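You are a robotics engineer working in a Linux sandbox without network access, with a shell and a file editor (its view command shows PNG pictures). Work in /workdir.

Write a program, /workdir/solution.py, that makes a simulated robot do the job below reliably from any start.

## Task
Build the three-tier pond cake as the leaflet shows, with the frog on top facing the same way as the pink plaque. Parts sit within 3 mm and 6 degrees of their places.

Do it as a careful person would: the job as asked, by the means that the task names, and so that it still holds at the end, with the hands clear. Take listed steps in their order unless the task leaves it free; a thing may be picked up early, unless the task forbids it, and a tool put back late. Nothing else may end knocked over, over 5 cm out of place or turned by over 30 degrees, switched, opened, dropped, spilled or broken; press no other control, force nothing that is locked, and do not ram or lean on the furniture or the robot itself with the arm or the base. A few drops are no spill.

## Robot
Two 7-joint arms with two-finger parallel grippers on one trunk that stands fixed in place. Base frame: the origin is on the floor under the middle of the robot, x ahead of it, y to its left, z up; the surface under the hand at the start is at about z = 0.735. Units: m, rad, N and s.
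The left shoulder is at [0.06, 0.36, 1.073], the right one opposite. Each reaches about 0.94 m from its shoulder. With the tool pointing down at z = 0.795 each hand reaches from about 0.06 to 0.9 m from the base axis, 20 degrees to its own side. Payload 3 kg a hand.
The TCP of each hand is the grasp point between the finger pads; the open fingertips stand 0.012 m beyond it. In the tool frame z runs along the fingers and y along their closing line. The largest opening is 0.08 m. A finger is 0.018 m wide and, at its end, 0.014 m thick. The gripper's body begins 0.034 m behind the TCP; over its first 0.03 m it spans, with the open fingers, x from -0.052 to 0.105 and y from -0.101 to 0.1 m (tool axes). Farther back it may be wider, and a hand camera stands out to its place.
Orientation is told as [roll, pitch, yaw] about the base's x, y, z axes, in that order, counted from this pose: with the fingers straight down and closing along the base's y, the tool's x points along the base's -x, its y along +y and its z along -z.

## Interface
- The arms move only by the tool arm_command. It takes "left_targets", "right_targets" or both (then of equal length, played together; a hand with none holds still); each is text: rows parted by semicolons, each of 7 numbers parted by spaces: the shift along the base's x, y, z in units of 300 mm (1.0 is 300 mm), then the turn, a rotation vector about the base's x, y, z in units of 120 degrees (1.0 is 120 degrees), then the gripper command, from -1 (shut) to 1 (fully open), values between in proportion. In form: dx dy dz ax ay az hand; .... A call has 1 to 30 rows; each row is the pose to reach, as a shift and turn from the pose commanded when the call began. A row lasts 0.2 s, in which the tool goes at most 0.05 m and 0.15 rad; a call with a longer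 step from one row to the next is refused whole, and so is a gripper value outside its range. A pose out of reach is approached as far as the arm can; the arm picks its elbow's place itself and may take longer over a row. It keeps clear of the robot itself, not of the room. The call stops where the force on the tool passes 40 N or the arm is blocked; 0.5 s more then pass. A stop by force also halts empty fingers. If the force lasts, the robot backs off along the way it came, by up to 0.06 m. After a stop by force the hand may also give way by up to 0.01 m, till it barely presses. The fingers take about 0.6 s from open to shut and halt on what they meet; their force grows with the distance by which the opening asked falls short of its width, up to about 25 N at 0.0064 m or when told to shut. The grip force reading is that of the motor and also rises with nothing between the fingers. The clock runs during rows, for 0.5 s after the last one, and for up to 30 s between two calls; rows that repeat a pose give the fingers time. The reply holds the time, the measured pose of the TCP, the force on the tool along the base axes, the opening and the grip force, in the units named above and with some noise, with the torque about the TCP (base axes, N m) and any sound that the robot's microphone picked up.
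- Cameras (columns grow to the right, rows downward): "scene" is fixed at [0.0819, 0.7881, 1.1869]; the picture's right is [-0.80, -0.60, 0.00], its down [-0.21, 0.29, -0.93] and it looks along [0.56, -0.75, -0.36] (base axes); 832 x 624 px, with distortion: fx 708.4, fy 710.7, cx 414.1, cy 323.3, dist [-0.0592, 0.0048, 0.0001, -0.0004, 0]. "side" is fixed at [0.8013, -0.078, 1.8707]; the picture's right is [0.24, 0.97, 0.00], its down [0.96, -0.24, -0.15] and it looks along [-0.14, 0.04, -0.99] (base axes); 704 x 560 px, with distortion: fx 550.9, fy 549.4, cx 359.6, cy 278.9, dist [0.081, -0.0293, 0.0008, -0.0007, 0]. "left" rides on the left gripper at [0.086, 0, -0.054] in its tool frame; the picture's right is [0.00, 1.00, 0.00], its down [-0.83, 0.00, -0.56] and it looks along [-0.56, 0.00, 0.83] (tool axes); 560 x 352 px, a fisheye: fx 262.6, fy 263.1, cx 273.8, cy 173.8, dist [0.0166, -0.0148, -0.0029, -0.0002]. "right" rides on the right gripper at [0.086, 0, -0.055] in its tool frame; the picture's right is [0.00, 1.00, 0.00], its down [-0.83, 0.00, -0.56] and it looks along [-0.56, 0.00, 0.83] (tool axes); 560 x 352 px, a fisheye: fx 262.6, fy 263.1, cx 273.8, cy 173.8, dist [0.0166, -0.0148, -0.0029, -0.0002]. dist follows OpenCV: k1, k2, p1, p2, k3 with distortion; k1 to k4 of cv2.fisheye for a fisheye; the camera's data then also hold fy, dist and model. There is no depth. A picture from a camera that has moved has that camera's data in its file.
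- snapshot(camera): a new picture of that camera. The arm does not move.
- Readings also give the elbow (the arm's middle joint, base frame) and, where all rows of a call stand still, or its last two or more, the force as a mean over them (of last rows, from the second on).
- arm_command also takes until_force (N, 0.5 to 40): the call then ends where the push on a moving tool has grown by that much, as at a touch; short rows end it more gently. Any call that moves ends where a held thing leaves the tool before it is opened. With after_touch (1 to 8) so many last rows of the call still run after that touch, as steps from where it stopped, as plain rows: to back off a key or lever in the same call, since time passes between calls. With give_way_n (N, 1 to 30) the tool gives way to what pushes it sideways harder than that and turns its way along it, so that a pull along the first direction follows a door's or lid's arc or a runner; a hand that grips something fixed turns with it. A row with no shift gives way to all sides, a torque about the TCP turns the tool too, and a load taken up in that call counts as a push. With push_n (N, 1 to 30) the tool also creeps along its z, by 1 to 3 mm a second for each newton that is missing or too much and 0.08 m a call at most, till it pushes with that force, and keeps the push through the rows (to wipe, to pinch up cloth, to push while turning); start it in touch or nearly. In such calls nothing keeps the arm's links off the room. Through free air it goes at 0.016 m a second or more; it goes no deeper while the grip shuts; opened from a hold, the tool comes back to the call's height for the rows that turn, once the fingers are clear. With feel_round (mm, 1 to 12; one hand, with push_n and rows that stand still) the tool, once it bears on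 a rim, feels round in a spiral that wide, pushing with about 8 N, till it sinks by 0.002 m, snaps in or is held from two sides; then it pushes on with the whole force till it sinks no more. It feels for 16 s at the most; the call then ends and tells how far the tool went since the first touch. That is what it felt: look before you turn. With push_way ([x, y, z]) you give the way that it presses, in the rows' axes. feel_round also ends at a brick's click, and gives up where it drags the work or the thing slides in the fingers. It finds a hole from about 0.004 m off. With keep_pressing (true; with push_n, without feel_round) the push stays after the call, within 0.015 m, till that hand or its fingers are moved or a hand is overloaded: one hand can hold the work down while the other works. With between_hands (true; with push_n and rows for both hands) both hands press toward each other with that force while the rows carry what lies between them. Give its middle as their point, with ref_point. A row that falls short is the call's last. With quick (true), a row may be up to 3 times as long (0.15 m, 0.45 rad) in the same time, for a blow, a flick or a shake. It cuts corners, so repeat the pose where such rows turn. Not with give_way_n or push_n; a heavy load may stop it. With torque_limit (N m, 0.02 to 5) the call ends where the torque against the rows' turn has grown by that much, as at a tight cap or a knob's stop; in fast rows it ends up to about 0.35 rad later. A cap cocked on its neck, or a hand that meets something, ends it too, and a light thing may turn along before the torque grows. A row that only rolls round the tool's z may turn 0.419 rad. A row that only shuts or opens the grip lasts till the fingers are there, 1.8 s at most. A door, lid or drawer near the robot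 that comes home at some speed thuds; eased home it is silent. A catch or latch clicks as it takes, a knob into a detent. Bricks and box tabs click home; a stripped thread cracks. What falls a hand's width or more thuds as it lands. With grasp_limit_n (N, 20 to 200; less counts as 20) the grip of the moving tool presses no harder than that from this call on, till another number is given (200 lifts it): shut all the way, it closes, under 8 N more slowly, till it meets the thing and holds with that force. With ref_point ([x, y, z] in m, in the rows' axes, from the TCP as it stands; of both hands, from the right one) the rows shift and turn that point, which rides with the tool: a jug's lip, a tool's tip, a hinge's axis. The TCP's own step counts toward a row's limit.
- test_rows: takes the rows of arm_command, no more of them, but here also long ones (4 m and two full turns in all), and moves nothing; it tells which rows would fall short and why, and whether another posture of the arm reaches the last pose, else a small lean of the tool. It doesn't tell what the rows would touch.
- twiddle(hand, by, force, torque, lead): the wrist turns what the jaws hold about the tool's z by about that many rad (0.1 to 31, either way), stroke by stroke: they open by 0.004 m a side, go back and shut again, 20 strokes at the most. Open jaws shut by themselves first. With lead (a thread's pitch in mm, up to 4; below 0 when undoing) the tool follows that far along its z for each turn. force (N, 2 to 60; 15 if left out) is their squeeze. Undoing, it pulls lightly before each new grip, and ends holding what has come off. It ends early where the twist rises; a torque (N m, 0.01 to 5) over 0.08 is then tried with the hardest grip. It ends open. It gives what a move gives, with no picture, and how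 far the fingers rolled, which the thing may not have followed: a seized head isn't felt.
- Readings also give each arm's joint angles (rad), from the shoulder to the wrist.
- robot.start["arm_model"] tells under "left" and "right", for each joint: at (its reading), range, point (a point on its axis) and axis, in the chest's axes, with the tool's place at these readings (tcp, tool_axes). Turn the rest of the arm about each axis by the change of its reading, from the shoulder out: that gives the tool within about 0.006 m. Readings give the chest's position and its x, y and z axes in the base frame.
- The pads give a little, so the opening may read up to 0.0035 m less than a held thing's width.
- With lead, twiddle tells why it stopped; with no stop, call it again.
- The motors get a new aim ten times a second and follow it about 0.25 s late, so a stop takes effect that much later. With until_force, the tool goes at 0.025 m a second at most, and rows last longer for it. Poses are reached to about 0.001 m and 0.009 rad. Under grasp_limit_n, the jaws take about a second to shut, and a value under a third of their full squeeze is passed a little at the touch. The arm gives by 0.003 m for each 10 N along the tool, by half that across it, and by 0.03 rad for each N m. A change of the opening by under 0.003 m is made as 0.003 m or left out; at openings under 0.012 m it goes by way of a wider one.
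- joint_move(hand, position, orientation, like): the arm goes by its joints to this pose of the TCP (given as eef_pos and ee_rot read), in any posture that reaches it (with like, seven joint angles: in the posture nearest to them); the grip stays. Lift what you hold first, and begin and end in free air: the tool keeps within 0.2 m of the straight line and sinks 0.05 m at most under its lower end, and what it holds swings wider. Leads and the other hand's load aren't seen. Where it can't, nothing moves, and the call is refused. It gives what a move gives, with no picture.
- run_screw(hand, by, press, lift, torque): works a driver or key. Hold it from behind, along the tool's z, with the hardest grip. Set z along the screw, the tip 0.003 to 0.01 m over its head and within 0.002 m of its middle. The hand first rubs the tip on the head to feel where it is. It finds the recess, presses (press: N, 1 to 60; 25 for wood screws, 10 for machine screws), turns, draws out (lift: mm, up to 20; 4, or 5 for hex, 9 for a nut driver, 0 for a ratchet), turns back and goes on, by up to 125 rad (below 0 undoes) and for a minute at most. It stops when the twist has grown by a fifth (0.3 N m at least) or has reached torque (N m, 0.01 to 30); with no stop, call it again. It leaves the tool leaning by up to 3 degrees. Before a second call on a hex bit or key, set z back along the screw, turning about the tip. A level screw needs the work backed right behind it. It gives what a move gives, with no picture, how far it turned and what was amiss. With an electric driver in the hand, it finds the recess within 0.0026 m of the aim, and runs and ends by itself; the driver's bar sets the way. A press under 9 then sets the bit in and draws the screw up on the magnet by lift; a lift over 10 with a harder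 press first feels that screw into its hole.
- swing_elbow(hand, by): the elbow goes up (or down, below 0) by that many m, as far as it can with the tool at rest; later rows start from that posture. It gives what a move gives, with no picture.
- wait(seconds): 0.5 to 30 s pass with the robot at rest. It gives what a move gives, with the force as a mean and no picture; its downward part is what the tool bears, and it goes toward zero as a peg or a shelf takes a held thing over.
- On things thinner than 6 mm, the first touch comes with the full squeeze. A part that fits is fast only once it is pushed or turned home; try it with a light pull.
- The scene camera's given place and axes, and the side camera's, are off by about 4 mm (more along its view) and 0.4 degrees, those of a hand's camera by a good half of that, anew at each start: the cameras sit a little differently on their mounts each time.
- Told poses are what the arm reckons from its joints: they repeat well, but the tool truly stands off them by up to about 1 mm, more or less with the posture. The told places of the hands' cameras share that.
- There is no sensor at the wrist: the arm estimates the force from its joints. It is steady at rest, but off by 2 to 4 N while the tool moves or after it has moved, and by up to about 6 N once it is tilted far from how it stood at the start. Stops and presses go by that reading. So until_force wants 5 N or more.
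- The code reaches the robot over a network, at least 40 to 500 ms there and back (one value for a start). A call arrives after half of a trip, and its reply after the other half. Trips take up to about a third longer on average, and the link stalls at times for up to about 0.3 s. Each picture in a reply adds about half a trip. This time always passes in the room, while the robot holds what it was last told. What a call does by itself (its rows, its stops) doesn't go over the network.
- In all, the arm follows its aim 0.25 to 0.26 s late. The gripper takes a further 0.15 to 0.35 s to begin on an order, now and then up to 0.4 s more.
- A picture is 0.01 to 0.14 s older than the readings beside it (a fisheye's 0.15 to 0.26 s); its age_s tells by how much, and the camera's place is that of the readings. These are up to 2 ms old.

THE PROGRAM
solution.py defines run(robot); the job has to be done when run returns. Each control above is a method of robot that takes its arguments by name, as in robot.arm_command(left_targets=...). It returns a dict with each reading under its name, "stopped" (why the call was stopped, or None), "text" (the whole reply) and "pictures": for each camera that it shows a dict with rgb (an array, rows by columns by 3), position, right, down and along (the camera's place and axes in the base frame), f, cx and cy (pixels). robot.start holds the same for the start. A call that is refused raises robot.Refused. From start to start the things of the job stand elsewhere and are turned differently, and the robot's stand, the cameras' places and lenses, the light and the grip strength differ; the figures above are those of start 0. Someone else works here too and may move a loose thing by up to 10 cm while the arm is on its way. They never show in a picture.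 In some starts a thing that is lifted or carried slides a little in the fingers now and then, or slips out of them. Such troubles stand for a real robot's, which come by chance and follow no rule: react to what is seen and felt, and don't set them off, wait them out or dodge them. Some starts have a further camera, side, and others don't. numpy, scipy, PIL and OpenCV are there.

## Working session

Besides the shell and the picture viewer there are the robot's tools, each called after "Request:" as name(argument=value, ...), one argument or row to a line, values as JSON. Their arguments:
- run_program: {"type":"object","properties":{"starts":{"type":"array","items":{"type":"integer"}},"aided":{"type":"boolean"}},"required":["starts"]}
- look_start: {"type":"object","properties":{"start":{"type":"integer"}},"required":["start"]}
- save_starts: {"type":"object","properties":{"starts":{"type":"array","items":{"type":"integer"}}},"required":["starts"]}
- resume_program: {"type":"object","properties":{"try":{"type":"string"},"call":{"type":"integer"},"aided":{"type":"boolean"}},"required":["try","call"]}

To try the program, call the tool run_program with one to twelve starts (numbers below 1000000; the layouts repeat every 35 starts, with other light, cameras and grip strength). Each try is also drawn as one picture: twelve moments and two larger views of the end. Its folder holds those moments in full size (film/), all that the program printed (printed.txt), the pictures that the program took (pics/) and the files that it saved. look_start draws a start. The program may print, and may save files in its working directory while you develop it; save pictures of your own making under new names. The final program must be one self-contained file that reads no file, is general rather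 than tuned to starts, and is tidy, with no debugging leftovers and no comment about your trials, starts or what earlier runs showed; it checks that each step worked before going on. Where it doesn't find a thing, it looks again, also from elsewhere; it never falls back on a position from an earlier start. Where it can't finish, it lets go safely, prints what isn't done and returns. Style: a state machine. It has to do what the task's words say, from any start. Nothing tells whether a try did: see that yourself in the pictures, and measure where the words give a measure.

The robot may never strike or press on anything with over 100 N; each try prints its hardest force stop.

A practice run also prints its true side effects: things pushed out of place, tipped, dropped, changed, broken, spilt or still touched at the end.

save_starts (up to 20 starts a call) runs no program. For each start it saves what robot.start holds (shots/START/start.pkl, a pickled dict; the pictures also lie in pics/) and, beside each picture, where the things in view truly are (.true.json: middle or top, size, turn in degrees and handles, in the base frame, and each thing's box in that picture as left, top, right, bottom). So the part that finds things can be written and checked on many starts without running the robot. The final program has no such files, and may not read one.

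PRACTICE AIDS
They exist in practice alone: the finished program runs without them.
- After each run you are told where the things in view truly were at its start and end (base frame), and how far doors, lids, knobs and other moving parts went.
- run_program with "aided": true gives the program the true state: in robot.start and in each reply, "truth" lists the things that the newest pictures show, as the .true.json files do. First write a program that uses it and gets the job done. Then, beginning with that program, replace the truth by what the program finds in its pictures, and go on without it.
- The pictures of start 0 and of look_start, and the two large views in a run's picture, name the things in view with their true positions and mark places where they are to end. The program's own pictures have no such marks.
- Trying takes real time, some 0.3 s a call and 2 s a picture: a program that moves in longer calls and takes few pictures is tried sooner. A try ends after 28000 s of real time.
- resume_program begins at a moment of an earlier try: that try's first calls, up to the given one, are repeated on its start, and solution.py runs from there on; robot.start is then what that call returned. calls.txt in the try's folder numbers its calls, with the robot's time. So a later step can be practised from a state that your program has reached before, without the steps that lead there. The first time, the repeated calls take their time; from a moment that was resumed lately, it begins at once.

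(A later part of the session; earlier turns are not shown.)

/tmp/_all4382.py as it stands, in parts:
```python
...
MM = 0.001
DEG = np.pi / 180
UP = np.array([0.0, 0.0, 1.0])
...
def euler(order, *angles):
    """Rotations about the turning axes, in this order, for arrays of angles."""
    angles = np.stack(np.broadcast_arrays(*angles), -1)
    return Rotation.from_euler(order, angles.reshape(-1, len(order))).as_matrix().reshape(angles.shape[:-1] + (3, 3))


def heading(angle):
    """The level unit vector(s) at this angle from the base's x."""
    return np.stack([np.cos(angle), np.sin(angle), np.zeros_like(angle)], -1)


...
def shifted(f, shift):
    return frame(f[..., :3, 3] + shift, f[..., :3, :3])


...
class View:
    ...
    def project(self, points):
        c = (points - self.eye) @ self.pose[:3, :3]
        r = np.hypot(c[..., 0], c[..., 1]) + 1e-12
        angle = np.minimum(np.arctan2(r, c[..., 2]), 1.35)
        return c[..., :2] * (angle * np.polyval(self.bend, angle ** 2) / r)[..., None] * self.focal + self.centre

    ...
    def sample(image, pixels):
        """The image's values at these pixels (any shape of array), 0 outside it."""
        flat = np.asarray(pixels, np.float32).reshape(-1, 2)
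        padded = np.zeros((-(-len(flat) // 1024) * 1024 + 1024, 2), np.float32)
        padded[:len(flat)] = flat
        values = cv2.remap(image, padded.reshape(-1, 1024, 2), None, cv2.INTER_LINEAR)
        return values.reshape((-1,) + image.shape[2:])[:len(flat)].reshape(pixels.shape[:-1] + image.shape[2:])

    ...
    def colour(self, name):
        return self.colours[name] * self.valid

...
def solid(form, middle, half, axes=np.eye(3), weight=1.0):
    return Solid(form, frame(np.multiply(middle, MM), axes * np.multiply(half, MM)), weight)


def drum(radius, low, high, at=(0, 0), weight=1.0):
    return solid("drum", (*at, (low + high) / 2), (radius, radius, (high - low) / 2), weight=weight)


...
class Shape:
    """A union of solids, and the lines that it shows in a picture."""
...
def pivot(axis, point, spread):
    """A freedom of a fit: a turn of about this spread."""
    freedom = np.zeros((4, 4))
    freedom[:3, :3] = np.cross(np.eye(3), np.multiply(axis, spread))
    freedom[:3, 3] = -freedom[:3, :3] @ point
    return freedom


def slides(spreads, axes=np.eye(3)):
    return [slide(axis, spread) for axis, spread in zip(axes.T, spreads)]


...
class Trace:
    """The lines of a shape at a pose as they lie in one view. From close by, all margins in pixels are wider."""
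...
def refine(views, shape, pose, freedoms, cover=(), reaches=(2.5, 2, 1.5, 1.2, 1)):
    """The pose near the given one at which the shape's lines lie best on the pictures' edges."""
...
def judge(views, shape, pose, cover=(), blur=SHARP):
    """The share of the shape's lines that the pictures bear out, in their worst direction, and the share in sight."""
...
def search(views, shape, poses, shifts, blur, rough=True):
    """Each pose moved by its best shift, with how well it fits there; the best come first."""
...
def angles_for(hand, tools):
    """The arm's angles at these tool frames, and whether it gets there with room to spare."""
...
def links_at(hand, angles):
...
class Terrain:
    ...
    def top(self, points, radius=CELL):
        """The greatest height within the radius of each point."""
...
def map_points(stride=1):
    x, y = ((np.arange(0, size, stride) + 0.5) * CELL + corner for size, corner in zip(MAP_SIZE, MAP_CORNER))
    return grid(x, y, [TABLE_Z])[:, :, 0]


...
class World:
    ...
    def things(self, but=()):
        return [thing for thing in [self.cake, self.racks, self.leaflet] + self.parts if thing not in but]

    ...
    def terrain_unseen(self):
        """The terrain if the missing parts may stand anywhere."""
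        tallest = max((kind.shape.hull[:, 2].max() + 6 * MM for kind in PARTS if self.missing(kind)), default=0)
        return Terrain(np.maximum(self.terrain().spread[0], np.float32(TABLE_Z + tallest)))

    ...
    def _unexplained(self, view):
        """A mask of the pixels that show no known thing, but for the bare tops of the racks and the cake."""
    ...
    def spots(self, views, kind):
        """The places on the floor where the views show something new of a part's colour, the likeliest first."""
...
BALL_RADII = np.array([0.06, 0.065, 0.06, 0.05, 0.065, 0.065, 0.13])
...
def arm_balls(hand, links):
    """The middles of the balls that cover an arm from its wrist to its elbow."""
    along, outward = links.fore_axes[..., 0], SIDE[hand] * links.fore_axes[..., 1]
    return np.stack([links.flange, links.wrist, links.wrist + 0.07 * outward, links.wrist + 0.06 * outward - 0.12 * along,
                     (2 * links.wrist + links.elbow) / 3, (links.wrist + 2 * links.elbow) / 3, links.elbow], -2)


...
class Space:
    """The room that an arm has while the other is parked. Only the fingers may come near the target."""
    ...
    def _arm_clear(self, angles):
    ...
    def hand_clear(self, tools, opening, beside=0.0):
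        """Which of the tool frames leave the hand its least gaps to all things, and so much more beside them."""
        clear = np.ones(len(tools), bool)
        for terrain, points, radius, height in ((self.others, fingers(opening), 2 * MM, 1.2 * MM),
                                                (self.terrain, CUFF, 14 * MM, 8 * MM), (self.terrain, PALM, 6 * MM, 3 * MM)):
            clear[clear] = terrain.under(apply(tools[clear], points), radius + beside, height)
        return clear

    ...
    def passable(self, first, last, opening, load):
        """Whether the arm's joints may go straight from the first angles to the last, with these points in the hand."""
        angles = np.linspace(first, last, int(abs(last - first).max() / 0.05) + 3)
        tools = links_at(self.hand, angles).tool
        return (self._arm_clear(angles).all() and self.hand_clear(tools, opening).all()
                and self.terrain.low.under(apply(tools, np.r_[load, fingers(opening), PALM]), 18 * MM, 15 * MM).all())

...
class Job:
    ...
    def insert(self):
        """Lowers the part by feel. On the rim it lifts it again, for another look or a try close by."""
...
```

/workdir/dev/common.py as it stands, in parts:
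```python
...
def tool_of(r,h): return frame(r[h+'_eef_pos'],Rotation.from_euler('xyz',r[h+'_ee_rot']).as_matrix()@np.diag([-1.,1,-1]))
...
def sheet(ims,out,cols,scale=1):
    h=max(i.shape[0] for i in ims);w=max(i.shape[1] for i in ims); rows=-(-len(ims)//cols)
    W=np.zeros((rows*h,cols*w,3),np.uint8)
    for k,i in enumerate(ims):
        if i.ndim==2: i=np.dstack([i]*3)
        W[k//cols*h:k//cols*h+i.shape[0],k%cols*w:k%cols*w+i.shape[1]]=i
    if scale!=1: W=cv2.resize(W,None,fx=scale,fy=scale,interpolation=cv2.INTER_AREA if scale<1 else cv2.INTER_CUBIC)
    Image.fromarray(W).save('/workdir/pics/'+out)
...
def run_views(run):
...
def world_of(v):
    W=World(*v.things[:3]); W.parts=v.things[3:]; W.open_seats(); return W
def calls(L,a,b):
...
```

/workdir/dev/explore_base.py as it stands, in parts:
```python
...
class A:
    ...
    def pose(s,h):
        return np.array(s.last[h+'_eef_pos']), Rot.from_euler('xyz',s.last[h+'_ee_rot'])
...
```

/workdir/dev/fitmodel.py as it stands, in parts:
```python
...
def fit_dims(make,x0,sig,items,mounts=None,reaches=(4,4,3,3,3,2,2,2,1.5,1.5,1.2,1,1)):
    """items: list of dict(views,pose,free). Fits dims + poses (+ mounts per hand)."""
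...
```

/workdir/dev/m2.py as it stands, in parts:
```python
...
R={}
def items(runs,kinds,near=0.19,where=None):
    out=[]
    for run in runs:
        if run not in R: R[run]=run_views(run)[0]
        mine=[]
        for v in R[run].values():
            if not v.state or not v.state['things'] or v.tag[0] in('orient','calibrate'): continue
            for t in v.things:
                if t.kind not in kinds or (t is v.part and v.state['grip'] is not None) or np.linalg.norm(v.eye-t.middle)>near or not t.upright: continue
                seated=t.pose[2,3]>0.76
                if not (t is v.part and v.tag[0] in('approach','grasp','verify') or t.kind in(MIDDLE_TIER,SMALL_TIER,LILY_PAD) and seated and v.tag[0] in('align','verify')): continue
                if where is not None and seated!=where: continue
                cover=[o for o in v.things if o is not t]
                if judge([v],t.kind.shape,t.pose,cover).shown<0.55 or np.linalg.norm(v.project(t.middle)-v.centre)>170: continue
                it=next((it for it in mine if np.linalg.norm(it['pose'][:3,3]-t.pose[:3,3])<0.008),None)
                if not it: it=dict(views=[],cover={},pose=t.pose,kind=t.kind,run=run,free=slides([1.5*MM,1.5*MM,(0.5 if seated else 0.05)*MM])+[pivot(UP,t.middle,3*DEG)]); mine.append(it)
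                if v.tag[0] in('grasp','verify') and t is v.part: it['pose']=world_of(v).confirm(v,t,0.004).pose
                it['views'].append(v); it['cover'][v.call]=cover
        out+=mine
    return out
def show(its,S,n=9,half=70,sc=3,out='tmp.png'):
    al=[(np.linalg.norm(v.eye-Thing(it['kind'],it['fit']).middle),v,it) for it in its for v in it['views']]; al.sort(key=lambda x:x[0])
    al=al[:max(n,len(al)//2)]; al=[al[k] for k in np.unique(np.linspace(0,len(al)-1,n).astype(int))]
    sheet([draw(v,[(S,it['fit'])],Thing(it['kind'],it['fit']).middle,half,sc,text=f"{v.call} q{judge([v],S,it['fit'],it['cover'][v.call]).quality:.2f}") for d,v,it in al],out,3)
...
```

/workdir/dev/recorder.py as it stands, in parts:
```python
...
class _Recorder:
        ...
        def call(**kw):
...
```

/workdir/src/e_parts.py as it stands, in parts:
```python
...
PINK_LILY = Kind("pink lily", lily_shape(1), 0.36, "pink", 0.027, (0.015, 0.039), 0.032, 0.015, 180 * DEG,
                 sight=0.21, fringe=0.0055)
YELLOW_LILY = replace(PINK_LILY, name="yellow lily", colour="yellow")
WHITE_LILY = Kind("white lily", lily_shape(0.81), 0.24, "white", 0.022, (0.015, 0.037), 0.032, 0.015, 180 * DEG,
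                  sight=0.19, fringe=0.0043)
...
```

```bash
cd /workdir && for s in 14 16; do grep -E "identify pillar|PART pillar|identify white|PART white" runs/016_start$s/printed.txt | cut -c1-170 | head -50; echo; done
```

```text
    identify pillar at [585.0, -135.0, 735.0] from 221 v68 q 0.17 [604.2, -119.0, 796.0] ax [0.0, -0.0, -1.0] yaw 180
    identify pillar at [705.0, -479.0, 735.0] from 209 v56 q 0.16 [748.1, -499.0, 745.0] ax [-0.95, 0.3, 0.0] yaw 74
    identify pillar at [773.0, -343.0, 735.0] from 275 v33 q 0.19 [775.6, -349.3, 796.0] ax [0.0, -0.0, -1.0] yaw 180
    identify pillar at [781.0, -223.0, 735.0] from 216 v71 q 0.14 [828.9, -207.5, 745.1] ax [-0.82, -0.58, -0.0] yaw 123
    identify pillar at [561.0, -143.0, 735.0] from 203 v68 q 0.10 [548.0, -140.4, 735.0] ax [0.0, 0.0, 1.0] yaw -0
    identify pillar at [481.0, 481.0, 735.0] from 313 v52 q 1.05 [476.0, 468.9, 735.0] ax [0.0, 0.0, 1.0] yaw 0
    identify pillar at [476.0, 469.0, 735.0] from 309 v52 q 1.05 [476.0, 468.9, 735.0] ax [0.0, 0.0, 1.0] yaw 0
    identify pillar at [773.0, 489.0, 735.0] from 305 v49 q 1.02 [761.9, 475.9, 735.0] ax [0.0, 0.0, 1.0] yaw 0
    identify pillar at [762.0, 476.0, 735.0] from 297 v49 q 1.02 [761.9, 475.9, 735.0] ax [0.0, 0.0, 1.0] yaw 0
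    identify pillar at [797.0, -243.0, 735.0] from 234 v71 q 0.17 [801.2, -296.1, 745.0] ax [-0.5, 0.86, 0.0] yaw -150
    identify pillar at [753.0, 465.0, 735.0] from 292 v49 q 1.02 [761.9, 475.9, 735.0] ax [0.0, 0.0, 1.0] yaw 0
    identify pillar at [762.0, 476.0, 735.0] from 297 v49 q 1.02 [761.9, 475.9, 735.0] ax [0.0, 0.0, 1.0] yaw 0
    identify pillar at [441.0, 65.0, 735.0] from 170 v60 q 1.04 [443.4, 75.8, 735.0] ax [0.0, 0.0, 1.0] yaw 0
    identify pillar at [443.0, 76.0, 735.0] from 175 v60 q 1.04 [443.4, 75.8, 735.0] ax [0.0, 0.0, 1.0] yaw 0
    identify white lily at [585.0, -135.0, 735.0] from 163 v74 q 0.71 [578.0, -134.6, 735.0] ax [0.0, 0.0, 1.0] yaw 176
    identify white lily at [709.0, -483.0, 735.0] from 164 v78 q 0.52 [704.3, -481.3, 735.0] ax [0.0, 0.0, 1.0] yaw 35
    identify white lily at [773.0, -343.0, 735.0] from 163 v82 q 0.41 [769.1, -338.2, 735.0] ax [0.0, 0.0, 1.0] yaw -120
    identify white lily at [781.0, -223.0, 735.0] from 163 v86 q 0.43 [768.5, -248.2, 746.0] ax [0.96, 0.27, -0.0] yaw 106
PART pillar [476.0, 468.9, 735.0] ax [0.0, 0.0, 1.0] yaw 0
PART pillar [761.9, 475.9, 735.0] ax [0.0, 0.0, 1.0] yaw 0
PART pillar [761.9, 475.9, 735.0] ax [0.0, 0.0, 1.0] yaw 0
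PART pillar [443.4, 75.8, 735.0] ax [0.0, 0.0, 1.0] yaw 0
PART white lily [578.0, -134.6, 735.0] ax [0.0, 0.0, 1.0] yaw 176
PART white lily [704.3, -481.3, 735.0] ax [0.0, 0.0, 1.0] yaw 35
PART white lily [769.1, -338.2, 735.0] ax [0.0, 0.0, 1.0] yaw -120
PART white lily [768.5, -248.2, 746.0] ax [0.96, 0.27, -0.0] yaw 106

    identify pillar at [401.0, -351.0, 735.0] from 203 v57 q 0.16 [372.8, -346.0, 745.0] ax [0.96, -0.26, -0.0] yaw 75
    identify pillar at [473.0, -447.0, 735.0] from 230 v66 q 0.09 [482.8, -490.3, 745.0] ax [-0.26, 0.97, -0.0] yaw -165
    identify pillar at [725.0, -299.0, 735.0] from 340 v36 q 0.25 [755.0, -353.2, 745.0] ax [-0.28, 0.96, -0.0] yaw 16
    identify pillar at [609.0, -543.0, 735.0] from 341 v33 q 0.18 [558.9, -571.9, 745.0] ax [0.88, 0.47, -0.0] yaw 119
    identify pillar at [753.0, 401.0, 735.0] from 327 v50 q 0.63 [738.2, 394.3, 796.0] ax [0.0, 0.0, -1.0] yaw -180
    identify pillar at [738.0, 394.0, 735.0] from 318 v50 q 1.07 [729.5, 390.1, 735.0] ax [0.0, 0.0, 1.0] yaw 0
    identify pillar at [517.0, 393.0, 735.0] from 354 v53 q 0.92 [494.3, 383.5, 735.0] ax [0.0, 0.0, 1.0] yaw 0
    identify pillar at [494.0, 383.0, 735.0] from 341 v53 q 0.92 [493.9, 383.3, 735.0] ax [0.0, 0.0, 1.0] yaw -0
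    identify pillar at [437.0, 277.0, 755.0] from 296 v53 q 0.18 [393.0, 274.3, 765.0] ax [0.96, -0.29, 0.0] yaw -106
    identify pillar at [741.0, 81.0, 735.0] from 306 v45 q 0.93 [748.8, 73.1, 735.0] ax [0.0, 0.0, 1.0] yaw 0
    identify pillar at [749.0, 73.0, 735.0] from 311 v45 q 0.93 [748.8, 73.1, 735.0] ax [0.0, 0.0, 1.0] yaw 0
    identify pillar at [769.0, 65.0, 735.0] from 164 v73 q 1.12 [748.6, 73.6, 735.0] ax [0.0, 0.0, 1.0] yaw 0
    identify white lily at [401.0, -351.0, 735.0] from 203 v57 q 0.32 [404.0, -351.5, 735.0] ax [0.0, 0.0, 1.0] yaw 30
    identify white lily at [404.0, -351.0, 735.0] from 205 v57 q 0.32 [404.0, -351.5, 735.0] ax [0.0, 0.0, 1.0] yaw 30
    identify white lily at [473.0, -447.0, 735.0] from 169 v78 q 0.51 [473.4, -444.8, 735.0] ax [0.0, 0.0, 1.0] yaw 169
    identify white lily at [725.0, -299.0, 735.0] from 168 v82 q 0.39 [748.3, -300.4, 746.0] ax [-0.88, -0.47, 0.0] yaw -62
    identify white lily at [529.0, 157.0, 735.0] from 165 v87 q 0.21 [518.2, 163.6, 772.0] ax [0.0, -0.0, -1.0] yaw -131
    identify white lily at [437.0, 273.0, 755.0] from 165 v90 q 0.13 [440.9, 262.4, 792.0] ax [0.0, 0.0, -1.0] yaw 21
    identify white lily at [449.0, -439.0, 735.0] from 163 v78 q 0.00 
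    identify white lily at [493.0, 161.0, 735.0] from 157 v87 q 0.23 [476.3, 159.9, 746.0] ax [1.0, -0.03, -0.0] yaw -91
    identify white lily at [502.0, 159.0, 735.0] from 158 v87 q 0.23 [518.1, 163.5, 772.0] ax [0.0, -0.0, -1.0] yaw -128
    identify white lily at [497.0, -439.0, 735.0] from 178 v78 q 0.00 
    identify white lily at [733.0, 89.0, 735.0] from 165 v94 q 0.00 
    identify white lily at [473.0, 389.0, 735.0] from 165 v98 q 0.00 
    identify white lily at [549.0, 141.0, 735.0] from 173 v87 q 0.15 [552.7, 136.1, 746.1] ax [-0.75, 0.66, -0.0] yaw -132
    identify white lily at [533.0, 153.0, 735.0] from 166 v87 q 0.24 [556.9, 170.2, 746.0] ax [-0.96, -0.27, -0.0] yaw -74
    identify white lily at [393.0, 257.0, 737.0] from 175 v90 q 0.27 [381.8, 224.3, 746.0] ax [0.5, 0.86, -0.0] yaw -30
    identify white lily at [395.0, 247.0, 737.0] from 176 v90 q 0.28 [373.7, 269.9, 748.0] ax [0.87, -0.5, -0.0] yaw 60
    identify white lily at [425.0, -295.0, 735.0] from 197 v69 q 0.16 [405.4, -286.6, 746.0] ax [0.85, -0.53, 0.0] yaw 58
    identify white lily at [427.0, -300.0, 735.0] from 201 v69 q 0.19 [407.5, -282.8, 746.1] ax [0.82, -0.57, -0.0] yaw 58
    identify white lily at [427.0, -300.0, 735.0] from 168 v102 q 0.23 [457.0, -317.4, 746.0] ax [-0.72, 0.69, 0.0] yaw 46
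    identify white lily at [457.0, -399.0, 755.0] from 153 v78 q 0.05 [433.1, -374.9, 766.0] ax [0.7, -0.71, -0.0] yaw -135
    identify white lily at [421.0, -367.0, 735.0] from 179 v78 q 0.07 [439.1, -352.0, 772.0] ax [0.0, -0.0, -1.0] yaw -119
    identify white lily at [721.0, 373.0, 735.0] from 162 v106 q 0.00 
    identify white lily at [561.0, -527.0, 735.0] from 170 v110 q 0.06 [555.8, -502.2, 746.0] ax [0.21, -0.98, 0.0] yaw 12
    identify white lily at [445.0, 245.0, 755.0] from 170 v90 q 0.19 [458.9, 250.7, 792.0] ax [0.0, 0.0, -1.0] yaw 128
    identify white lily at [459.0, 251.0, 755.0] from 174 v90 q 0.19 [458.9, 250.7, 792.0] ax [0.0, 0.0, -1.0] yaw 127
    identify white lily at [377.0, -359.0, 735.0] from 171 v102 q 0.13 [366.1, -352.8, 746.0] ax [0.97, -0.25, -0.0] yaw 75
    identify white lily at [353.0, -375.0, 735.0] from 189 v66 q 0.00 
    identify white lily at [645.0, 145.0, 735.0] from 165 v114 q 0.00 
PART pillar [729.5, 390.1, 735.0] ax [0.0, 0.0, 1.0] yaw 0
PART pillar [493.9, 383.3, 735.0] ax [0.0, 0.0, 1.0] yaw -0
PART pillar [748.8, 73.1, 735.0] ax [0.0, 0.0, 1.0] yaw 0
PART pillar [748.6, 73.6, 735.0] ax [0.0, 0.0, 1.0] yaw 0
PART white lily [404.0, -351.5, 735.0] ax [0.0, 0.0, 1.0] yaw 30
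PART white lily [473.4, -444.8, 735.0] ax [0.0, 0.0, 1.0] yaw 169
PART white lily [748.3, -300.4, 746.0] ax [-0.88, -0.47, 0.0] yaw -62
PART white lily [373.7, 269.9, 748.0] ax [0.87, -0.5, -0.0] yaw 60
```

```bash
cd /workdir && cat > dev/t_w.py <<'E'
from common import *
# t_w.py run call... : whole views with the final world drawn in
V,L=run_views(sys.argv[1])
if len(sys.argv)==2:
    print(' '.join(f"{c}:{v.tag[0][:3]}{np.round(v.eye*100).astype(int).tolist()}" for c,v in V.items())); sys.exit()
last=V[int(os.environ['W'])] if 'W' in os.environ else list(V.values())[-1]
ims=[]
for a in sys.argv[2:]:
    v=V[int(a)]; im=v.rgb.copy()
    for t in last.things[3:]:
        tr=Trace(v,t.kind.shape,t.pose)
        if tr.lengths.sum()>0:
            u=tr.pixels[tr.lengths>0]; a0,b0=u.min(0).astype(int)-3,u.max(0).astype(int)+3
            cv2.rectangle(im,tuple(map(int,a0)),tuple(map(int,b0)),(255,0,0),1)
    cv2.putText(im,a,(3,14),0,0.45,(255,255,0),1,cv2.LINE_AA); ims.append(im)
sheet(ims,'tmp.png',int(os.environ.get('C',2)),float(os.environ.get('S',1)))
E
export OPENBLAS_NUM_THREADS=1; python dev/t_w.py 016_start16; grep PART runs/016_start16/printed.txt
```

```text
3:ori[34, 26, 117] 6:ori[33, -33, 117] 10:cal[50, -6, 97] 13:cal[47, 3, 97] 16:cal[58, 4, 97] 20:cal[50, 5, 97] 23:cal[47, -4, 97] 26:cal[57, -6, 97] 29:sur[51, -51, 101] 33:sur[71, -37, 101] 36:sur[69, -10, 101] 39:sur[40, -10, 101] 42:sur[36, 13, 102] 45:sur[62, 13, 101] 50:sur[59, 32, 101] 53:sur[33, 32, 103] 57:sur[29, -29, 90] 60:sur[33, -18, 89] 63:sur[30, 2, 90] 66:sur[31, -46, 90] 69:sur[39, -18, 90] 73:sur[81, 4, 89] 78:sur[42, -45, 90] 82:sur[67, -30, 90] 87:sur[48, 16, 89] 90:sur[38, 27, 91] 94:sur[69, 12, 89] 98:sur[43, 42, 89] 102:sur[38, -30, 90] 106:sur[68, 30, 87] 110:sur[55, -54, 90] 114:sur[59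, 16, 89] 118:clo[57, 36, 87] 122:clo[62, 32, 87] 126:clo[65, 40, 87] 130:clo[60, 32, 87] 135:clo[55, -41, 92] 138:clo[62, -45, 92] 141:clo[61, -37, 92] 144:clo[58, -45, 92] 148:clo[68, 39, 89] 151:clo[74, 34, 89] 154:clo[75, 43, 89] 158:clo[70, 35, 89]
PART middle tier [656.8, 218.3, 735.0] ax [0.0, 0.0, 1.0] yaw -1
PART small tier [622.1, 362.9, 735.0] ax [0.0, 0.0, 1.0] yaw -0
PART lily pad [527.4, 316.2, 735.0] ax [0.0, 0.0, 1.0] yaw -0
PART frog [344.5, -291.4, 735.0] ax [0.0, 0.0, 1.0] yaw -72
PART bulrush [598.3, -411.9, 741.0] ax [0.0, 0.0, 1.0] yaw -0
PART bulrush [598.6, -348.1, 741.0] ax [0.0, 0.0, 1.0] yaw -0
PART bulrush [598.5, -283.6, 741.0] ax [0.0, 0.0, 1.0] yaw -0
PART pink lily [353.6, -352.5, 735.0] ax [0.0, 0.0, 1.0] yaw -161
PART pink lily [385.5, -180.2, 735.0] ax [0.0, 0.0, 1.0] yaw 71
PART pink lily [352.8, 15.8, 735.0] ax [0.0, 0.0, 1.0] yaw -86
PART yellow lily [359.4, -462.4, 735.0] ax [0.0, 0.0, 1.0] yaw 109
PART yellow lily [444.4, -184.5, 735.0] ax [0.0, 0.0, 1.0] yaw -85
PART pillar [729.5, 390.1, 735.0] ax [0.0, 0.0, 1.0] yaw 0
PART pillar [493.9, 383.3, 735.0] ax [0.0, 0.0, 1.0] yaw -0
PART pillar [748.8, 73.1, 735.0] ax [0.0, 0.0, 1.0] yaw 0
PART pillar [748.6, 73.6, 735.0] ax [0.0, 0.0, 1.0] yaw 0
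PART white lily [404.0, -351.5, 735.0] ax [0.0, 0.0, 1.0] yaw 30
PART white lily [473.4, -444.8, 735.0] ax [0.0, 0.0, 1.0] yaw 169
PART white lily [748.3, -300.4, 746.0] ax [-0.88, -0.47, 0.0] yaw -62
PART white lily [373.7, 269.9, 748.0] ax [0.87, -0.5, -0.0] yaw 60
```

```bash
cd /workdir && export OPENBLAS_NUM_THREADS=1; python dev/t_w.py 016_start16 3 6 29 33 36 45 87 90
```

```text
(no output)
```

View /workdir/pics/tmp.png

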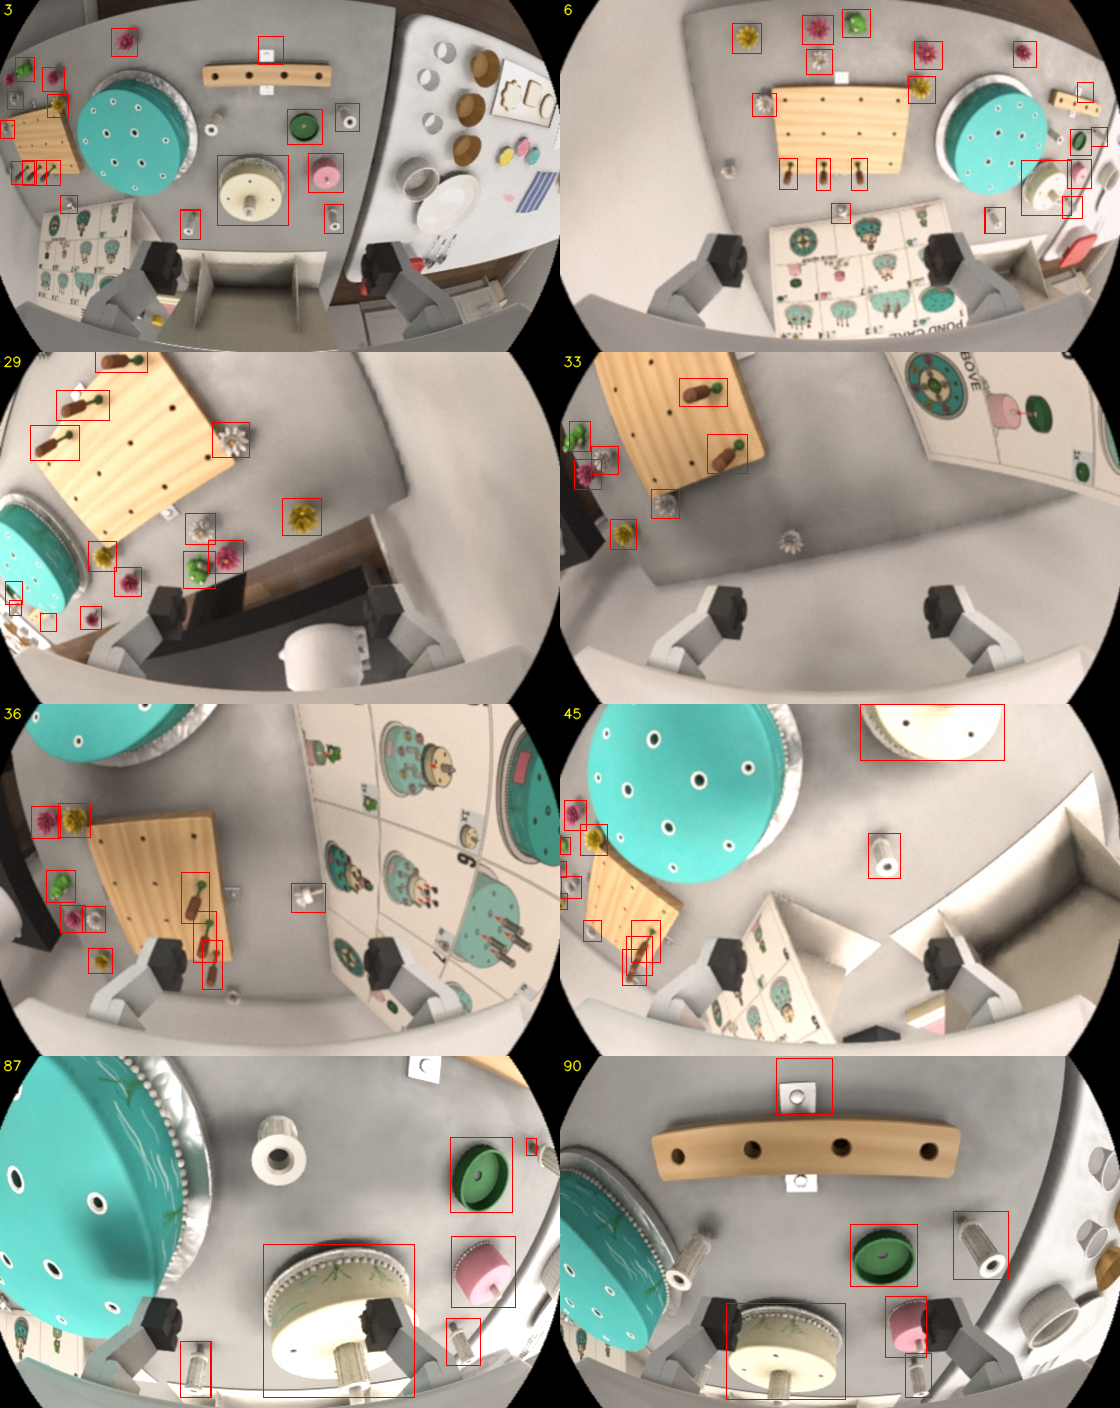

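```bash
cd /workdir && export OPENBLAS_NUM_THREADS=1; cat > /tmp/a.py <<'E'
import sys; sys.path.insert(0,'/workdir/dev')
from common import *
V,L=run_views('016_start16')
def ray(v,px,z):
    pts=map_points(1); pts[...,2]=z
    u=v.project(pts.reshape(-1,3)); return pts.reshape(-1,3)[np.linalg.norm(u-px,axis=1).argmin()]
print(ray(V[33],(230,190),0.762), ray(V[6],(168,168),0.762))
print(V[110].things[1].pose[:3,3])
E
python /tmp/a.py; python dev/t_w.py 016_start16 110 78
```

```text
[ 0.609 -0.541  0.762] [ 0.597 -0.537  0.762]
[ 0.53461666 -0.31540679  0.73496252]
```

View /workdir/pics/tmp.png

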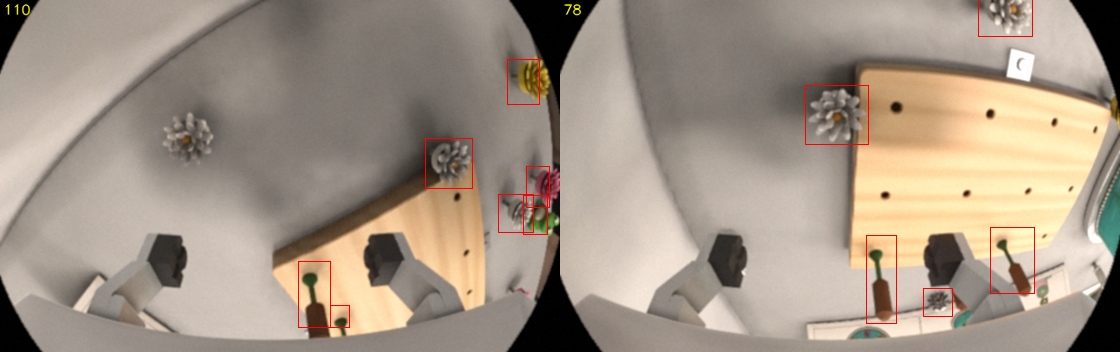

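```bash
cd /workdir && export OPENBLAS_NUM_THREADS=1; cat > /tmp/a.py <<'E'
import sys; sys.path.insert(0,'/workdir/dev')
from common import *
V,L=run_views('016_start16')
W=world_of(V[78])
views=[v for c,v in V.items() if v.tag[0]=='survey' and c<=73]
print([np.round(s*1000).astype(int).tolist() for s in W.spots(views,WHITE_LILY)])
p=np.array([0.609,-0.541,0.76])
for v in views:
    u=v.project(p[None]); print(v.call,np.round(u[0]),round(np.linalg.norm(v.eye-p),3),v.sample(W._unexplained(v),u),v.sample(v.busy,u),v.sample(v.colour('white'),u))
E
python /tmp/a.py
```

```text
[[473, -447, 735], [725, -299, 735], [609, -543, 735], [529, 157, 735], [437, 273, 755], [449, -439, 735], [585, -535, 735], [493, 161, 735], [497, -439, 735], [733, 89, 735], [413, -339, 735], [397, -367, 735], [473, 389, 735], [549, 141, 735], [393, 257, 737], [541, 309, 735], [425, -295, 735], [457, -399, 755], [837, -103, 735], [721, 373, 735], [385, -343, 735], [561, -527, 735], [445, 245, 755], [353, -375, 735], [645, 145, 735]]
29 [243. -81.] 0.27 [0.] [0.] [0.]
33 [230. 190.] 0.321 [1.] [0.57448447] [1.]
36 [233. 294.] 0.511 [1.] [0.43812758] [1.]
39 [319. 302.] 0.544 [1.] [0.3977003] [1.]
42 [162. 324.] 0.763 [0.] [0.12053426] [0.]
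45 [ 74. 278.] 0.717 [1.] [0.5457425] [1.]
50 [-59. 127.] 0.899 [0.] [0.] [0.]
53 [-26. 202.] 0.948 [0.] [0.] [0.]
57 [102. 304.] 0.425 [0.] [0.] [0.]
60 [ 39. 274.] 0.474 [1.] [0.4450518] [1.]
63 [ -3. 265.] 0.653 [0.] [0.] [0.]
66 [210. 317.] 0.338 [1.] [0.56189656] [1.]
69 [ 20. 249.] 0.438 [1.] [0.4411285] [1.]
73 [602.  83.] 0.627 [0.] [0.] [0.]
```

```bash
cd /workdir && export OPENBLAS_NUM_THREADS=1; cat > /tmp/a.py <<'E'
import sys; sys.path.insert(0,'/workdir/dev')
from common import *
np.set_printoptions(precision=2,suppress=True,linewidth=200)
V,L=run_views('016_start7')
calls(L,24,36)
v=list(V.values())[-1]
W=world_of(v); ter=W.terrain_unseen(); sp=Space('right',ter)
for tool in (v.tool,tool_of([l for l in L if 'right_eef_pos' in l[2]][-1][2],'right')):
  for dz in (0,0.03,0.06,0.1):
    t=shifted(tool,UP*dz)
    a,f=angles_for('right',t[None]); print(dz,t[:3,3],a,f,sp._arm_clear(a),sp.hand_clear(t[None],0.08),sp.passable(a[0],a[0],0.08,np.zeros((0,3))))
    lk=links_at('right',a); b=arm_balls('right',lk)[0]; print(np.c_[b,[ter.top(x,r+0.02) for x,r in zip(b,BALL_RADII)]].T)
E
python /tmp/a.py
```

```text
24 snap right ('calibrate', None)
25 joint calibrate r 1 {} t39.1 [710.1 -79.5 917.9] [-0.    0.    2.35] F [ 0.  -1.3 -1.5] o79.9 
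26 wait calibrate r 1 {} t40.2 [710.6 -79.3 918. ] [-0.    0.    2.35] F [ 0.4  0.  -1.8] o79.9 
27 snap right ('calibrate', None)
28 joint survey r 1 {} t45.4 [ 644.1 -521.7  951.2] [-0.   -0.    2.62] F [ 0.4 -0.7 -0.5] o79.9 
29 wait survey r 1 {} t46.5 [ 644.2 -521.7  951.2] [-0.   -0.    2.62] F [ 0.5 -0.7 -0.5] o79.9 
30 snap right ('survey', None)
31 arm_c recover r 3 {} t48.7 [ 643.5 -522.4  951.3] [-0.   -0.    2.62] F [ 0.8 -0.6 -1.1] o79.9 
32 arm_c recover r 3 {} t50.0 [ 643.  -522.6 1011.7] [-0.   -0.    2.62] F [-0.1  0.  -1.7] o79.9 
33 arm_c recover r 3 {} t51.3 [ 643.  -522.6 1011.4] [-0.   -0.    2.62] F [ 0.1 -0.3 -2.3] o79.9 
34 arm_c recover r 2 {} t52.3 [ 643.1 -522.8 1050. ] [-0.   -0.    2.62] F [ 0.9 -1.5 -1.4] o79.9 
35 arm_c recover r 3 {} t53.6 [ 643.  -522.8 1049.8] [-0.   -0.    2.62] F [ 0.9 -1.7 -1.1] o79.9 
0 [ 0.64 -0.52  0.95] [[-0.27  1.01  0.51  0.    0.85  2.89]] [ True] [False] [ True] False
[[ 0.64  0.56  0.54  0.46  0.45  0.34  0.23]
 [-0.52 -0.5  -0.57 -0.53 -0.47 -0.44 -0.41]
 [ 1.16  1.16  1.16  1.24  1.22  1.29  1.35]
 [ 0.84  0.84  3.73  0.84  0.84  0.84  0.84]]
0.03 [ 0.64 -0.52  0.98] [[-0.27  1.05  0.44  0.    0.92  2.89]] [ True] [False] [ True] False
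[[ 0.64  0.56  0.54  0.45  0.45  0.33  0.22]
 [-0.52 -0.5  -0.57 -0.53 -0.47 -0.44 -0.4 ]
 [ 1.19  1.19  1.19  1.26  1.24  1.3   1.36]
 [ 0.84  0.84  3.73  0.84  0.84  0.84  0.84]]
0.06 [ 0.64 -0.52  1.01] [[-0.27  1.08  0.37  0.    0.99  2.89]] [ True] [False] [ True] False
[[ 0.64  0.56  0.54  0.45  0.44  0.32  0.21]
 [-0.52 -0.5  -0.57 -0.53 -0.47 -0.43 -0.4 ]
 [ 1.22  1.22  1.22  1.28  1.27  1.31  1.36]
 [ 0.84  0.84  3.73  0.84  0.84  0.84  0.84]]
0.1 [ 0.64 -0.52  1.05] [[-0.27  1.12  0.28  0.    1.08  2.89]] [ True] [False] [ True] False
[[ 0.64  0.56  0.54  0.44  0.44  0.32  0.2 ]
 [-0.52 -0.5  -0.57 -0.53 -0.47 -0.43 -0.4 ]
 [ 1.26  1.26  1.26  1.31  1.29  1.33  1.37]
 [ 0.84  0.84  3.73  0.84  0.84  0.84  0.84]]
0 [ 0.64 -0.52  1.05] [[-0.27  1.13  0.29  0.    1.07  2.9 ]] [ True] [False] [ True] False
[[ 0.64  0.56  0.54  0.44  0.44  0.32  0.2 ]
 [-0.52 -0.5  -0.57 -0.53 -0.47 -0.43 -0.4 ]
 [ 1.26  1.26  1.26  1.31  1.29  1.33  1.37]
 [ 0.84  0.84  3.73  0.84  0.84  0.84  0.84]]
0.03 [ 0.64 -0.52  1.08] [[-0.27  1.15  0.22  0.    1.15  2.89]] [ True] [False] [ True] False
[[ 0.64  0.56  0.54  0.44  0.44  0.31  0.19]
 [-0.52 -0.5  -0.57 -0.53 -0.47 -0.43 -0.4 ]
 [ 1.29  1.29  1.29  1.34  1.31  1.34  1.37]
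 [ 0.84  0.84  3.73  0.84  0.84  0.84  0.84]]
0.06 [ 0.64 -0.52  1.11] [[-0.27  1.17  0.14  0.    1.22  2.89]] [ True] [False] [ True] False
[[ 0.64  0.56  0.54  0.43  0.43  0.31  0.18]
 [-0.52 -0.5  -0.57 -0.53 -0.46 -0.43 -0.39]
 [ 1.32  1.32  1.32  1.36  1.34  1.35  1.37]
 [ 0.84  0.84  3.73  0.84  0.84  0.84  0.84]]
0.1 [ 0.64 -0.52  1.15] [[-0.27  1.18  0.05  0.    1.32  2.89]] [ True] [False] [ True] False
[[ 0.64  0.56  0.54  0.43  0.43  0.31  0.18]
 [-0.52 -0.5  -0.57 -0.53 -0.46 -0.43 -0.39]
 [ 1.36  1.36  1.36  1.39  1.36  1.37  1.37]
 [ 0.84  0.84  3.73  0.84  0.84  0.84  0.84]]
```

```bash
cd /workdir && python - <<'E'
import glob,re,collections
Q=collections.defaultdict(list)
for f in sorted(glob.glob('runs/016_start*/printed.txt')):
    T=open(f).read().split('\n')
    for l in T:
        if l.startswith('PART'):
            m=re.match(r'PART (.*?) (\[.*?\]) ax (\[.*?\])',l); k,p,ax=m.groups()
            q=[(float(re.search(r' q ([\d.]+)',x).group(1)),int(re.search(r'from (\d+)',x).group(1))) for x in T if 'identify '+k in x and p in x]
            Q[k].append((q[-1] if q else None,round(eval(ax)[2]),f.split('start')[1].split('/')[0]))
for k,v in Q.items():
    v=[x for x in v if x[0]]; v.sort(); print(k,' '.join(f"{q[0]}@{q[1]}{'_' if z==0 else 'v' if z<0 else ''}({s})" for q,z,s in v[:12]),'med',v[len(v)//2][0][0])
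E
```

```text
middle tier 0.7@294(27) 0.71@287(6) 0.72@299(26) 0.73@321(12) 0.78@289(13) 0.78@311(22) 0.79@363(14) 0.81@348(5) 0.82@299(16) 0.82@327(2) 0.86@280(15) med 0.78
small tier 0.9@340(27) 0.92@313(2) 0.93@359(12) 0.94@292(5) 0.98@251(26) 0.99@331(6) 1.01@336(15) 1.02@301(22) 1.03@297(13) 1.03@335(14) 1.15@276(16) med 0.99
lily pad 0.86@168(12) 0.9@291(5) 0.91@297(6) 0.91@313(2) 0.92@340(27) 0.97@280(22) 0.99@346(14) 1.01@365(15) 1.02@336(13) 1.02@353(16) 1.13@286v(26) med 0.97
frog 0.46@310(6) 0.47@316(15) 0.52@342(5) 0.53@358(27) 0.54@169(16) 0.54@278(12) 0.56@160(22) 0.57@276(13) 0.58@271(2) 0.58@277(26) 0.6@282(14) med 0.54
bulrush 0.67@335(6) 1.02@333(2) 1.05@325(16) 1.06@254(13) 1.07@279(22) 1.08@318(5) 1.08@321(22) 1.09@282(16) 1.09@290(6) 1.09@291(13) 1.09@317(15) 1.12@275(15) med 1.17
pink lily 0.48@181(13) 0.49@180(2) 0.5@162(13) 0.5@182(16) 0.51@168(16) 0.52@163(6) 0.53@162(6) 0.54@164_(2) 0.56@161(13) 0.56@162(22) 0.57@169(16) 0.59@165(2) med 0.61
yellow lily 0.49@176_(15) 0.5@169(16) 0.51@205(6) 0.53@169(16) 0.54@162(22) 0.54@165(26) 0.54@203(22) 0.55@163_(14) 0.57@170(12) 0.57@179(2) 0.59@160(13) 0.6@187(26) med 0.6
pillar 0.68@329_(27) 0.76@160_(5) 0.76@174_(26) 0.76@278(12) 0.8@253(22) 0.8@371(5) 0.82@319(13) 0.84@353(6) 0.86@317(22) 0.86@346(2) 0.89@218(26) 0.91@329(6) med 1.04
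white lily 0.28@176_(16) 0.3@194_(6) 0.32@169_(6) 0.32@205(16) 0.33@200(27) 0.34@181(26) 0.36@168(22) 0.37@160(5) 0.37@162(6) 0.37@168(27) 0.37@176(5) 0.39@159(26) med 0.43
```

```bash
cd /workdir && export OPENBLAS_NUM_THREADS=1; sed -i "s/v.tag\[0\] in('approach','grasp','verify') or/v.tag[0] in('approach','grasp','verify','close') or/; s/def items(runs,kinds,near=0.19/def items(runs,kinds,near=0.21/" dev/m2.py && R="016_start2 016_start5 016_start6 016_start12 016_start13 016_start14 016_start15 016_start16 016_start22 016_start26 016_start27"; (time python dev/m2.py lw $R) 2>&1 | tail -12 & python dev/m2.py psdmb $R; wait
```

```text
pink lily 7 28 q 0.68 min 0.32 
 [12.7 15.  22.  10.   0.   8.8  3.4] 
 [12.5 17.4 24.3  9.4  2.7  9.1  3.4] dz seated []
white lily 4 16 q 0.50 min 0.05 
 [10.3 15.  22.   8.1  0.5  7.1  2.8] 
 [10.3 17.3 18.7  8.   3.   6.9  2.7] dz seated []

real	0m11.633s
user	0m10.002s
sys	0m0.461s
pillar 3 12 q 1.29 min 1.04 
 [ 4.  15.  10.  18.   8.7 57.5 10.  60.3  5.5  4.2 59. ] 
 [ 4.  15.3 10.  17.7 10.4 60.4 10.4 60.6  5.5  4.2 59. ] dz seated []
small tier 3 12 q 0.79 min 0.38 
 [27.5  4.  25.5 34.   4.  49.5] 
 [28.   2.2 25.6 34.4  3.8 48.1] dz seated []
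lily pad 4 16 q 0.90 min 0.74 
 [25.2  0.  26.  14.  24.1 15.  23.9  3.   4.6  3.2] 
 [24.6  0.8 25.1 14.5 24.9 15.  24.3  1.2  4.1  2.8] dz seated []
middle tier 4 16 q 0.98 min 0.82 
 [ 65.7  10.   14.6  58.3  56.   11.1  90.    4.7 103.6  57.4   5.4   2.4  56.4] 
 [ 66.6  10.6  13.8  58.8  54.5  11.   89.1   3.6 104.6  55.5   2.4   2.4  55.5] dz seated []
bulrush 3 12 q 1.10 min 0.97 
 [ 2.2  6.  15.6  2.   6.3 45.5 72.4  2.9 41.6 76.4] 
 [ 2.2  5.8 16.9  1.6  6.3 47.  73.4  2.9 41.6 77.5] dz seated []
```

View /workdir/pics/tmp_l.png

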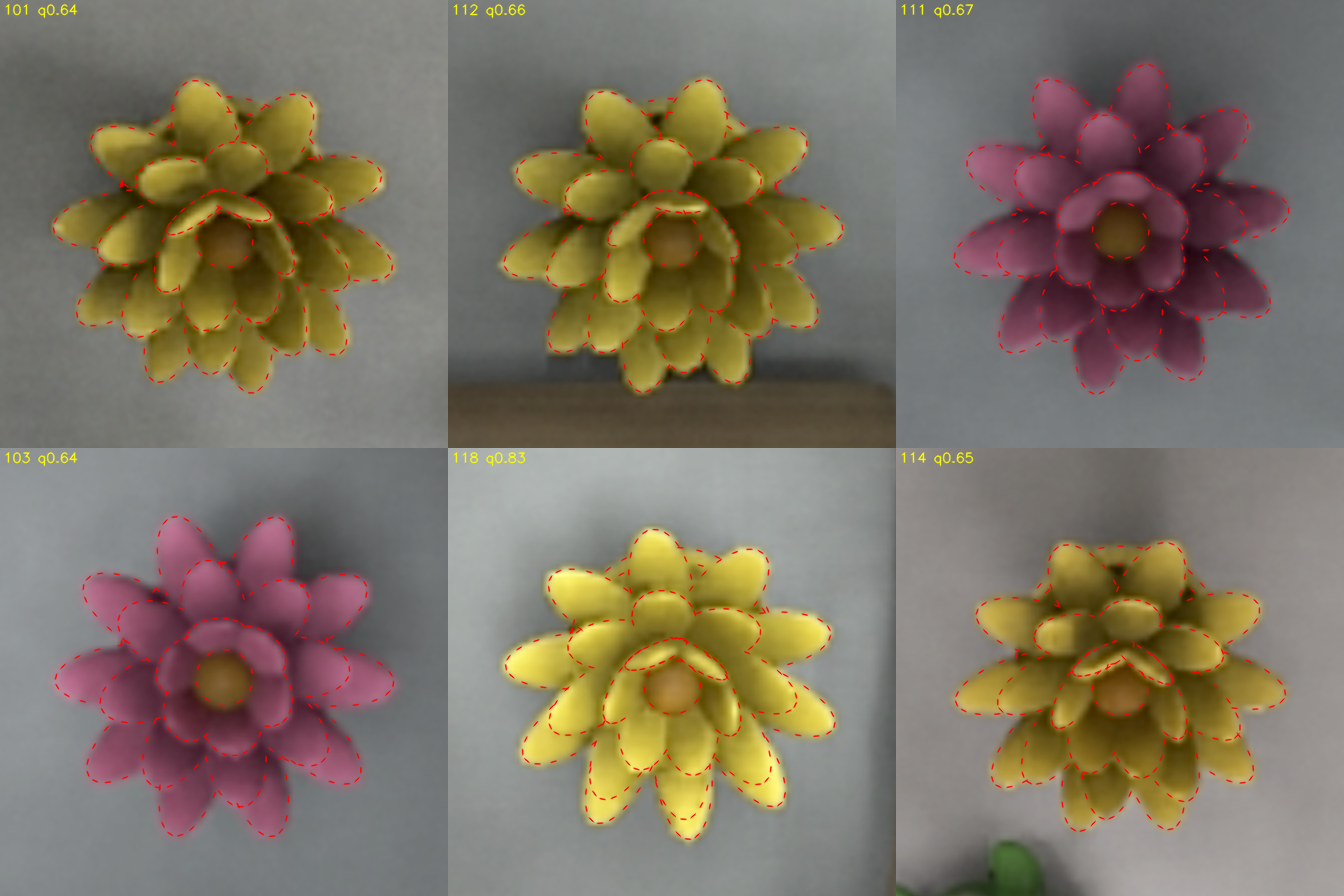

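```bash
cd /workdir && export OPENBLAS_NUM_THREADS=1; cat > /tmp/a.py <<'E'
import sys; sys.path.insert(0,'/workdir/dev')
from m2 import *
runs=[f'016_start{s}' for s in (2,5,6,12,13,14,15,16,22,26,27)]
def lily2(p):
    rp,rb,z0,z1,r1,h1,a1,r2,h2,a2,r3,h3,a3,l1,l2,l3,w,zc,rc=p
    petals=[solid("egg",(*(r*heading(a))[:2],h),(l,w,1.1),euler("ZY",a,-rise*3*DEG)) for n,f,r,h,rise,l in((10,0,r1,h1,a1,l1),(8,0,r2,h2,a2,l2),(6,17,r3,h3,a3,l3)) for a in (f+np.arange(n)*360/n)*DEG]
    return Shape([drum(rp,0,z0),drum(rb,z0,z1,weight=0.7),solid("egg",(0,0,zc),(rc,rc,0.7*rc))]+petals)
def lying(kinds):
    out=[]
    for run in runs:
        V=R[run]; last=list(V.values())[-1]
        for t in last.things:
            if t.kind in kinds and t.lying:
                cover=[o for o in last.things if o is not t]
                vs=[v for v in V.values() if v.tag[0] in('survey','close') and np.linalg.norm(v.eye-t.middle)<0.22 and judge([v],t.kind.shape,t.pose,cover).shown>0.7 and judge([v],t.kind.shape,t.pose,cover).quality>0.25]
                if vs and abs(t.pose[0,3]-0.3737)>0.002: out.append(dict(views=vs,cover={v.call:cover for v in vs},pose=t.pose,kind=t.kind,run=run,free=slides([1.5*MM,1.5*MM,0.3*MM])+[pivot(UP,t.middle,3*DEG),pivot(t.pose[:3,2],t.middle,3*DEG)]))
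    return out
for kinds,x0,out in (([PINK_LILY,YELLOW_LILY],(2.25,12.5,16.5,24,10.7,28.7,32/3,7.7,31.1,18,4.3,31.7,73/3,9.1,9.1,9.1,3.4,31.6,3.1),'tmp_l.png'),([WHITE_LILY],(2.25,10.3,16.5,23,9.1,28.2,32/3,6.6,30.2,18,3.7,30.7,73/3,6.9,6.9,6.9,2.7,30.7,2.6),'tmp_w.png')):
    its=items(runs,kinds); S0=lily2(np.array(x0,float))
    for it in its:
        it['pose']=refine(it['views'],S0,it['pose'],it['free'])
    its=[it for it in its if min(judge([v],S0,it['pose'],it['cover'][v.call]).quality for v in it['views'])>0.2]
    ly=lying(kinds)
    x,S=fit_dims(lily2,x0,0.7,its+ly,reaches=(2.5,2.5,2,2,1.5,1.5,1,1,1))
    print(len(its),len(ly)); print(np.array(x0,float)); print(x)
    for it in its+ly: print(it['run'],'%.0f'%(it['fit'][2,2]),np.array([judge([v],S,it['fit'],it['cover'][v.call]).quality*100 for v in it['views']]),'z %.1f'%(it['fit'][2,3]*1000-735))
    show(ly,S,out=out,half=40,sc=5,n=6)
E
python /tmp/a.py
```

```text
7 3
[ 2.2 12.5 16.5 24.  10.7 28.7 10.7  7.7 31.1 18.   4.3 31.7 24.3  9.1  9.1  9.1  3.4 31.6  3.1]
[ 2.4 12.6 16.6 25.8 10.8 29.5  8.5  8.2 31.6 17.9  4.4 32.7 24.2  8.6  8.1  8.6  3.4 31.8  3.2]
016_start5 1 [64.4 80.  78.  66.9] z 0.1
016_start12 1 [76.1 66.6 73.2 58.6] z -0.1
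016_start13 1 [60.3 65.2 34.1 64.3] z -0.1
016_start14 1 [78.  67.5 58.6 67.4] z 0.1
016_start15 1 [63.4 65.8 71.8 69.3] z -0.0
016_start22 1 [56.3 56.8 63.5 63. ] z 0.2
016_start27 1 [73.7 61.7 68.3 80.8] z -0.0
016_start2 0 [26.1 11.7 33.1 32.4 10.6] z 14.1
016_start14 0 [20.8] z 13.5
016_start15 -0 [39.4 38.8 31.8] z 13.0
3 6
[ 2.2 10.3 16.5 23.   9.1 28.2 10.7  6.6 30.2 18.   3.7 30.7 24.3  6.9  6.9  6.9  2.7 30.7  2.6]
[ 2.1 10.1 17.1 24.5  8.4 28.7  9.1  6.4 30.3 17.6  3.2 31.3 23.   7.4  6.9  6.8  2.7 31.6  2.6]
016_start2 1 [55.5 44.9 57.1 45.1] z 0.2
016_start14 1 [67.8 63.8 59.4 52.2] z -0.1
016_start22 1 [37.  49.7 63.5 34.4] z 0.2
016_start6 0 [34.7] z 10.9
016_start6 0 [37.9] z 11.1
016_start12 0 [35.4 48.  46.7] z 10.2
016_start14 -0 [24.4] z 11.0
016_start16 0 [42.9] z 10.9
016_start22 0 [35.8 39.2] z 10.6
```

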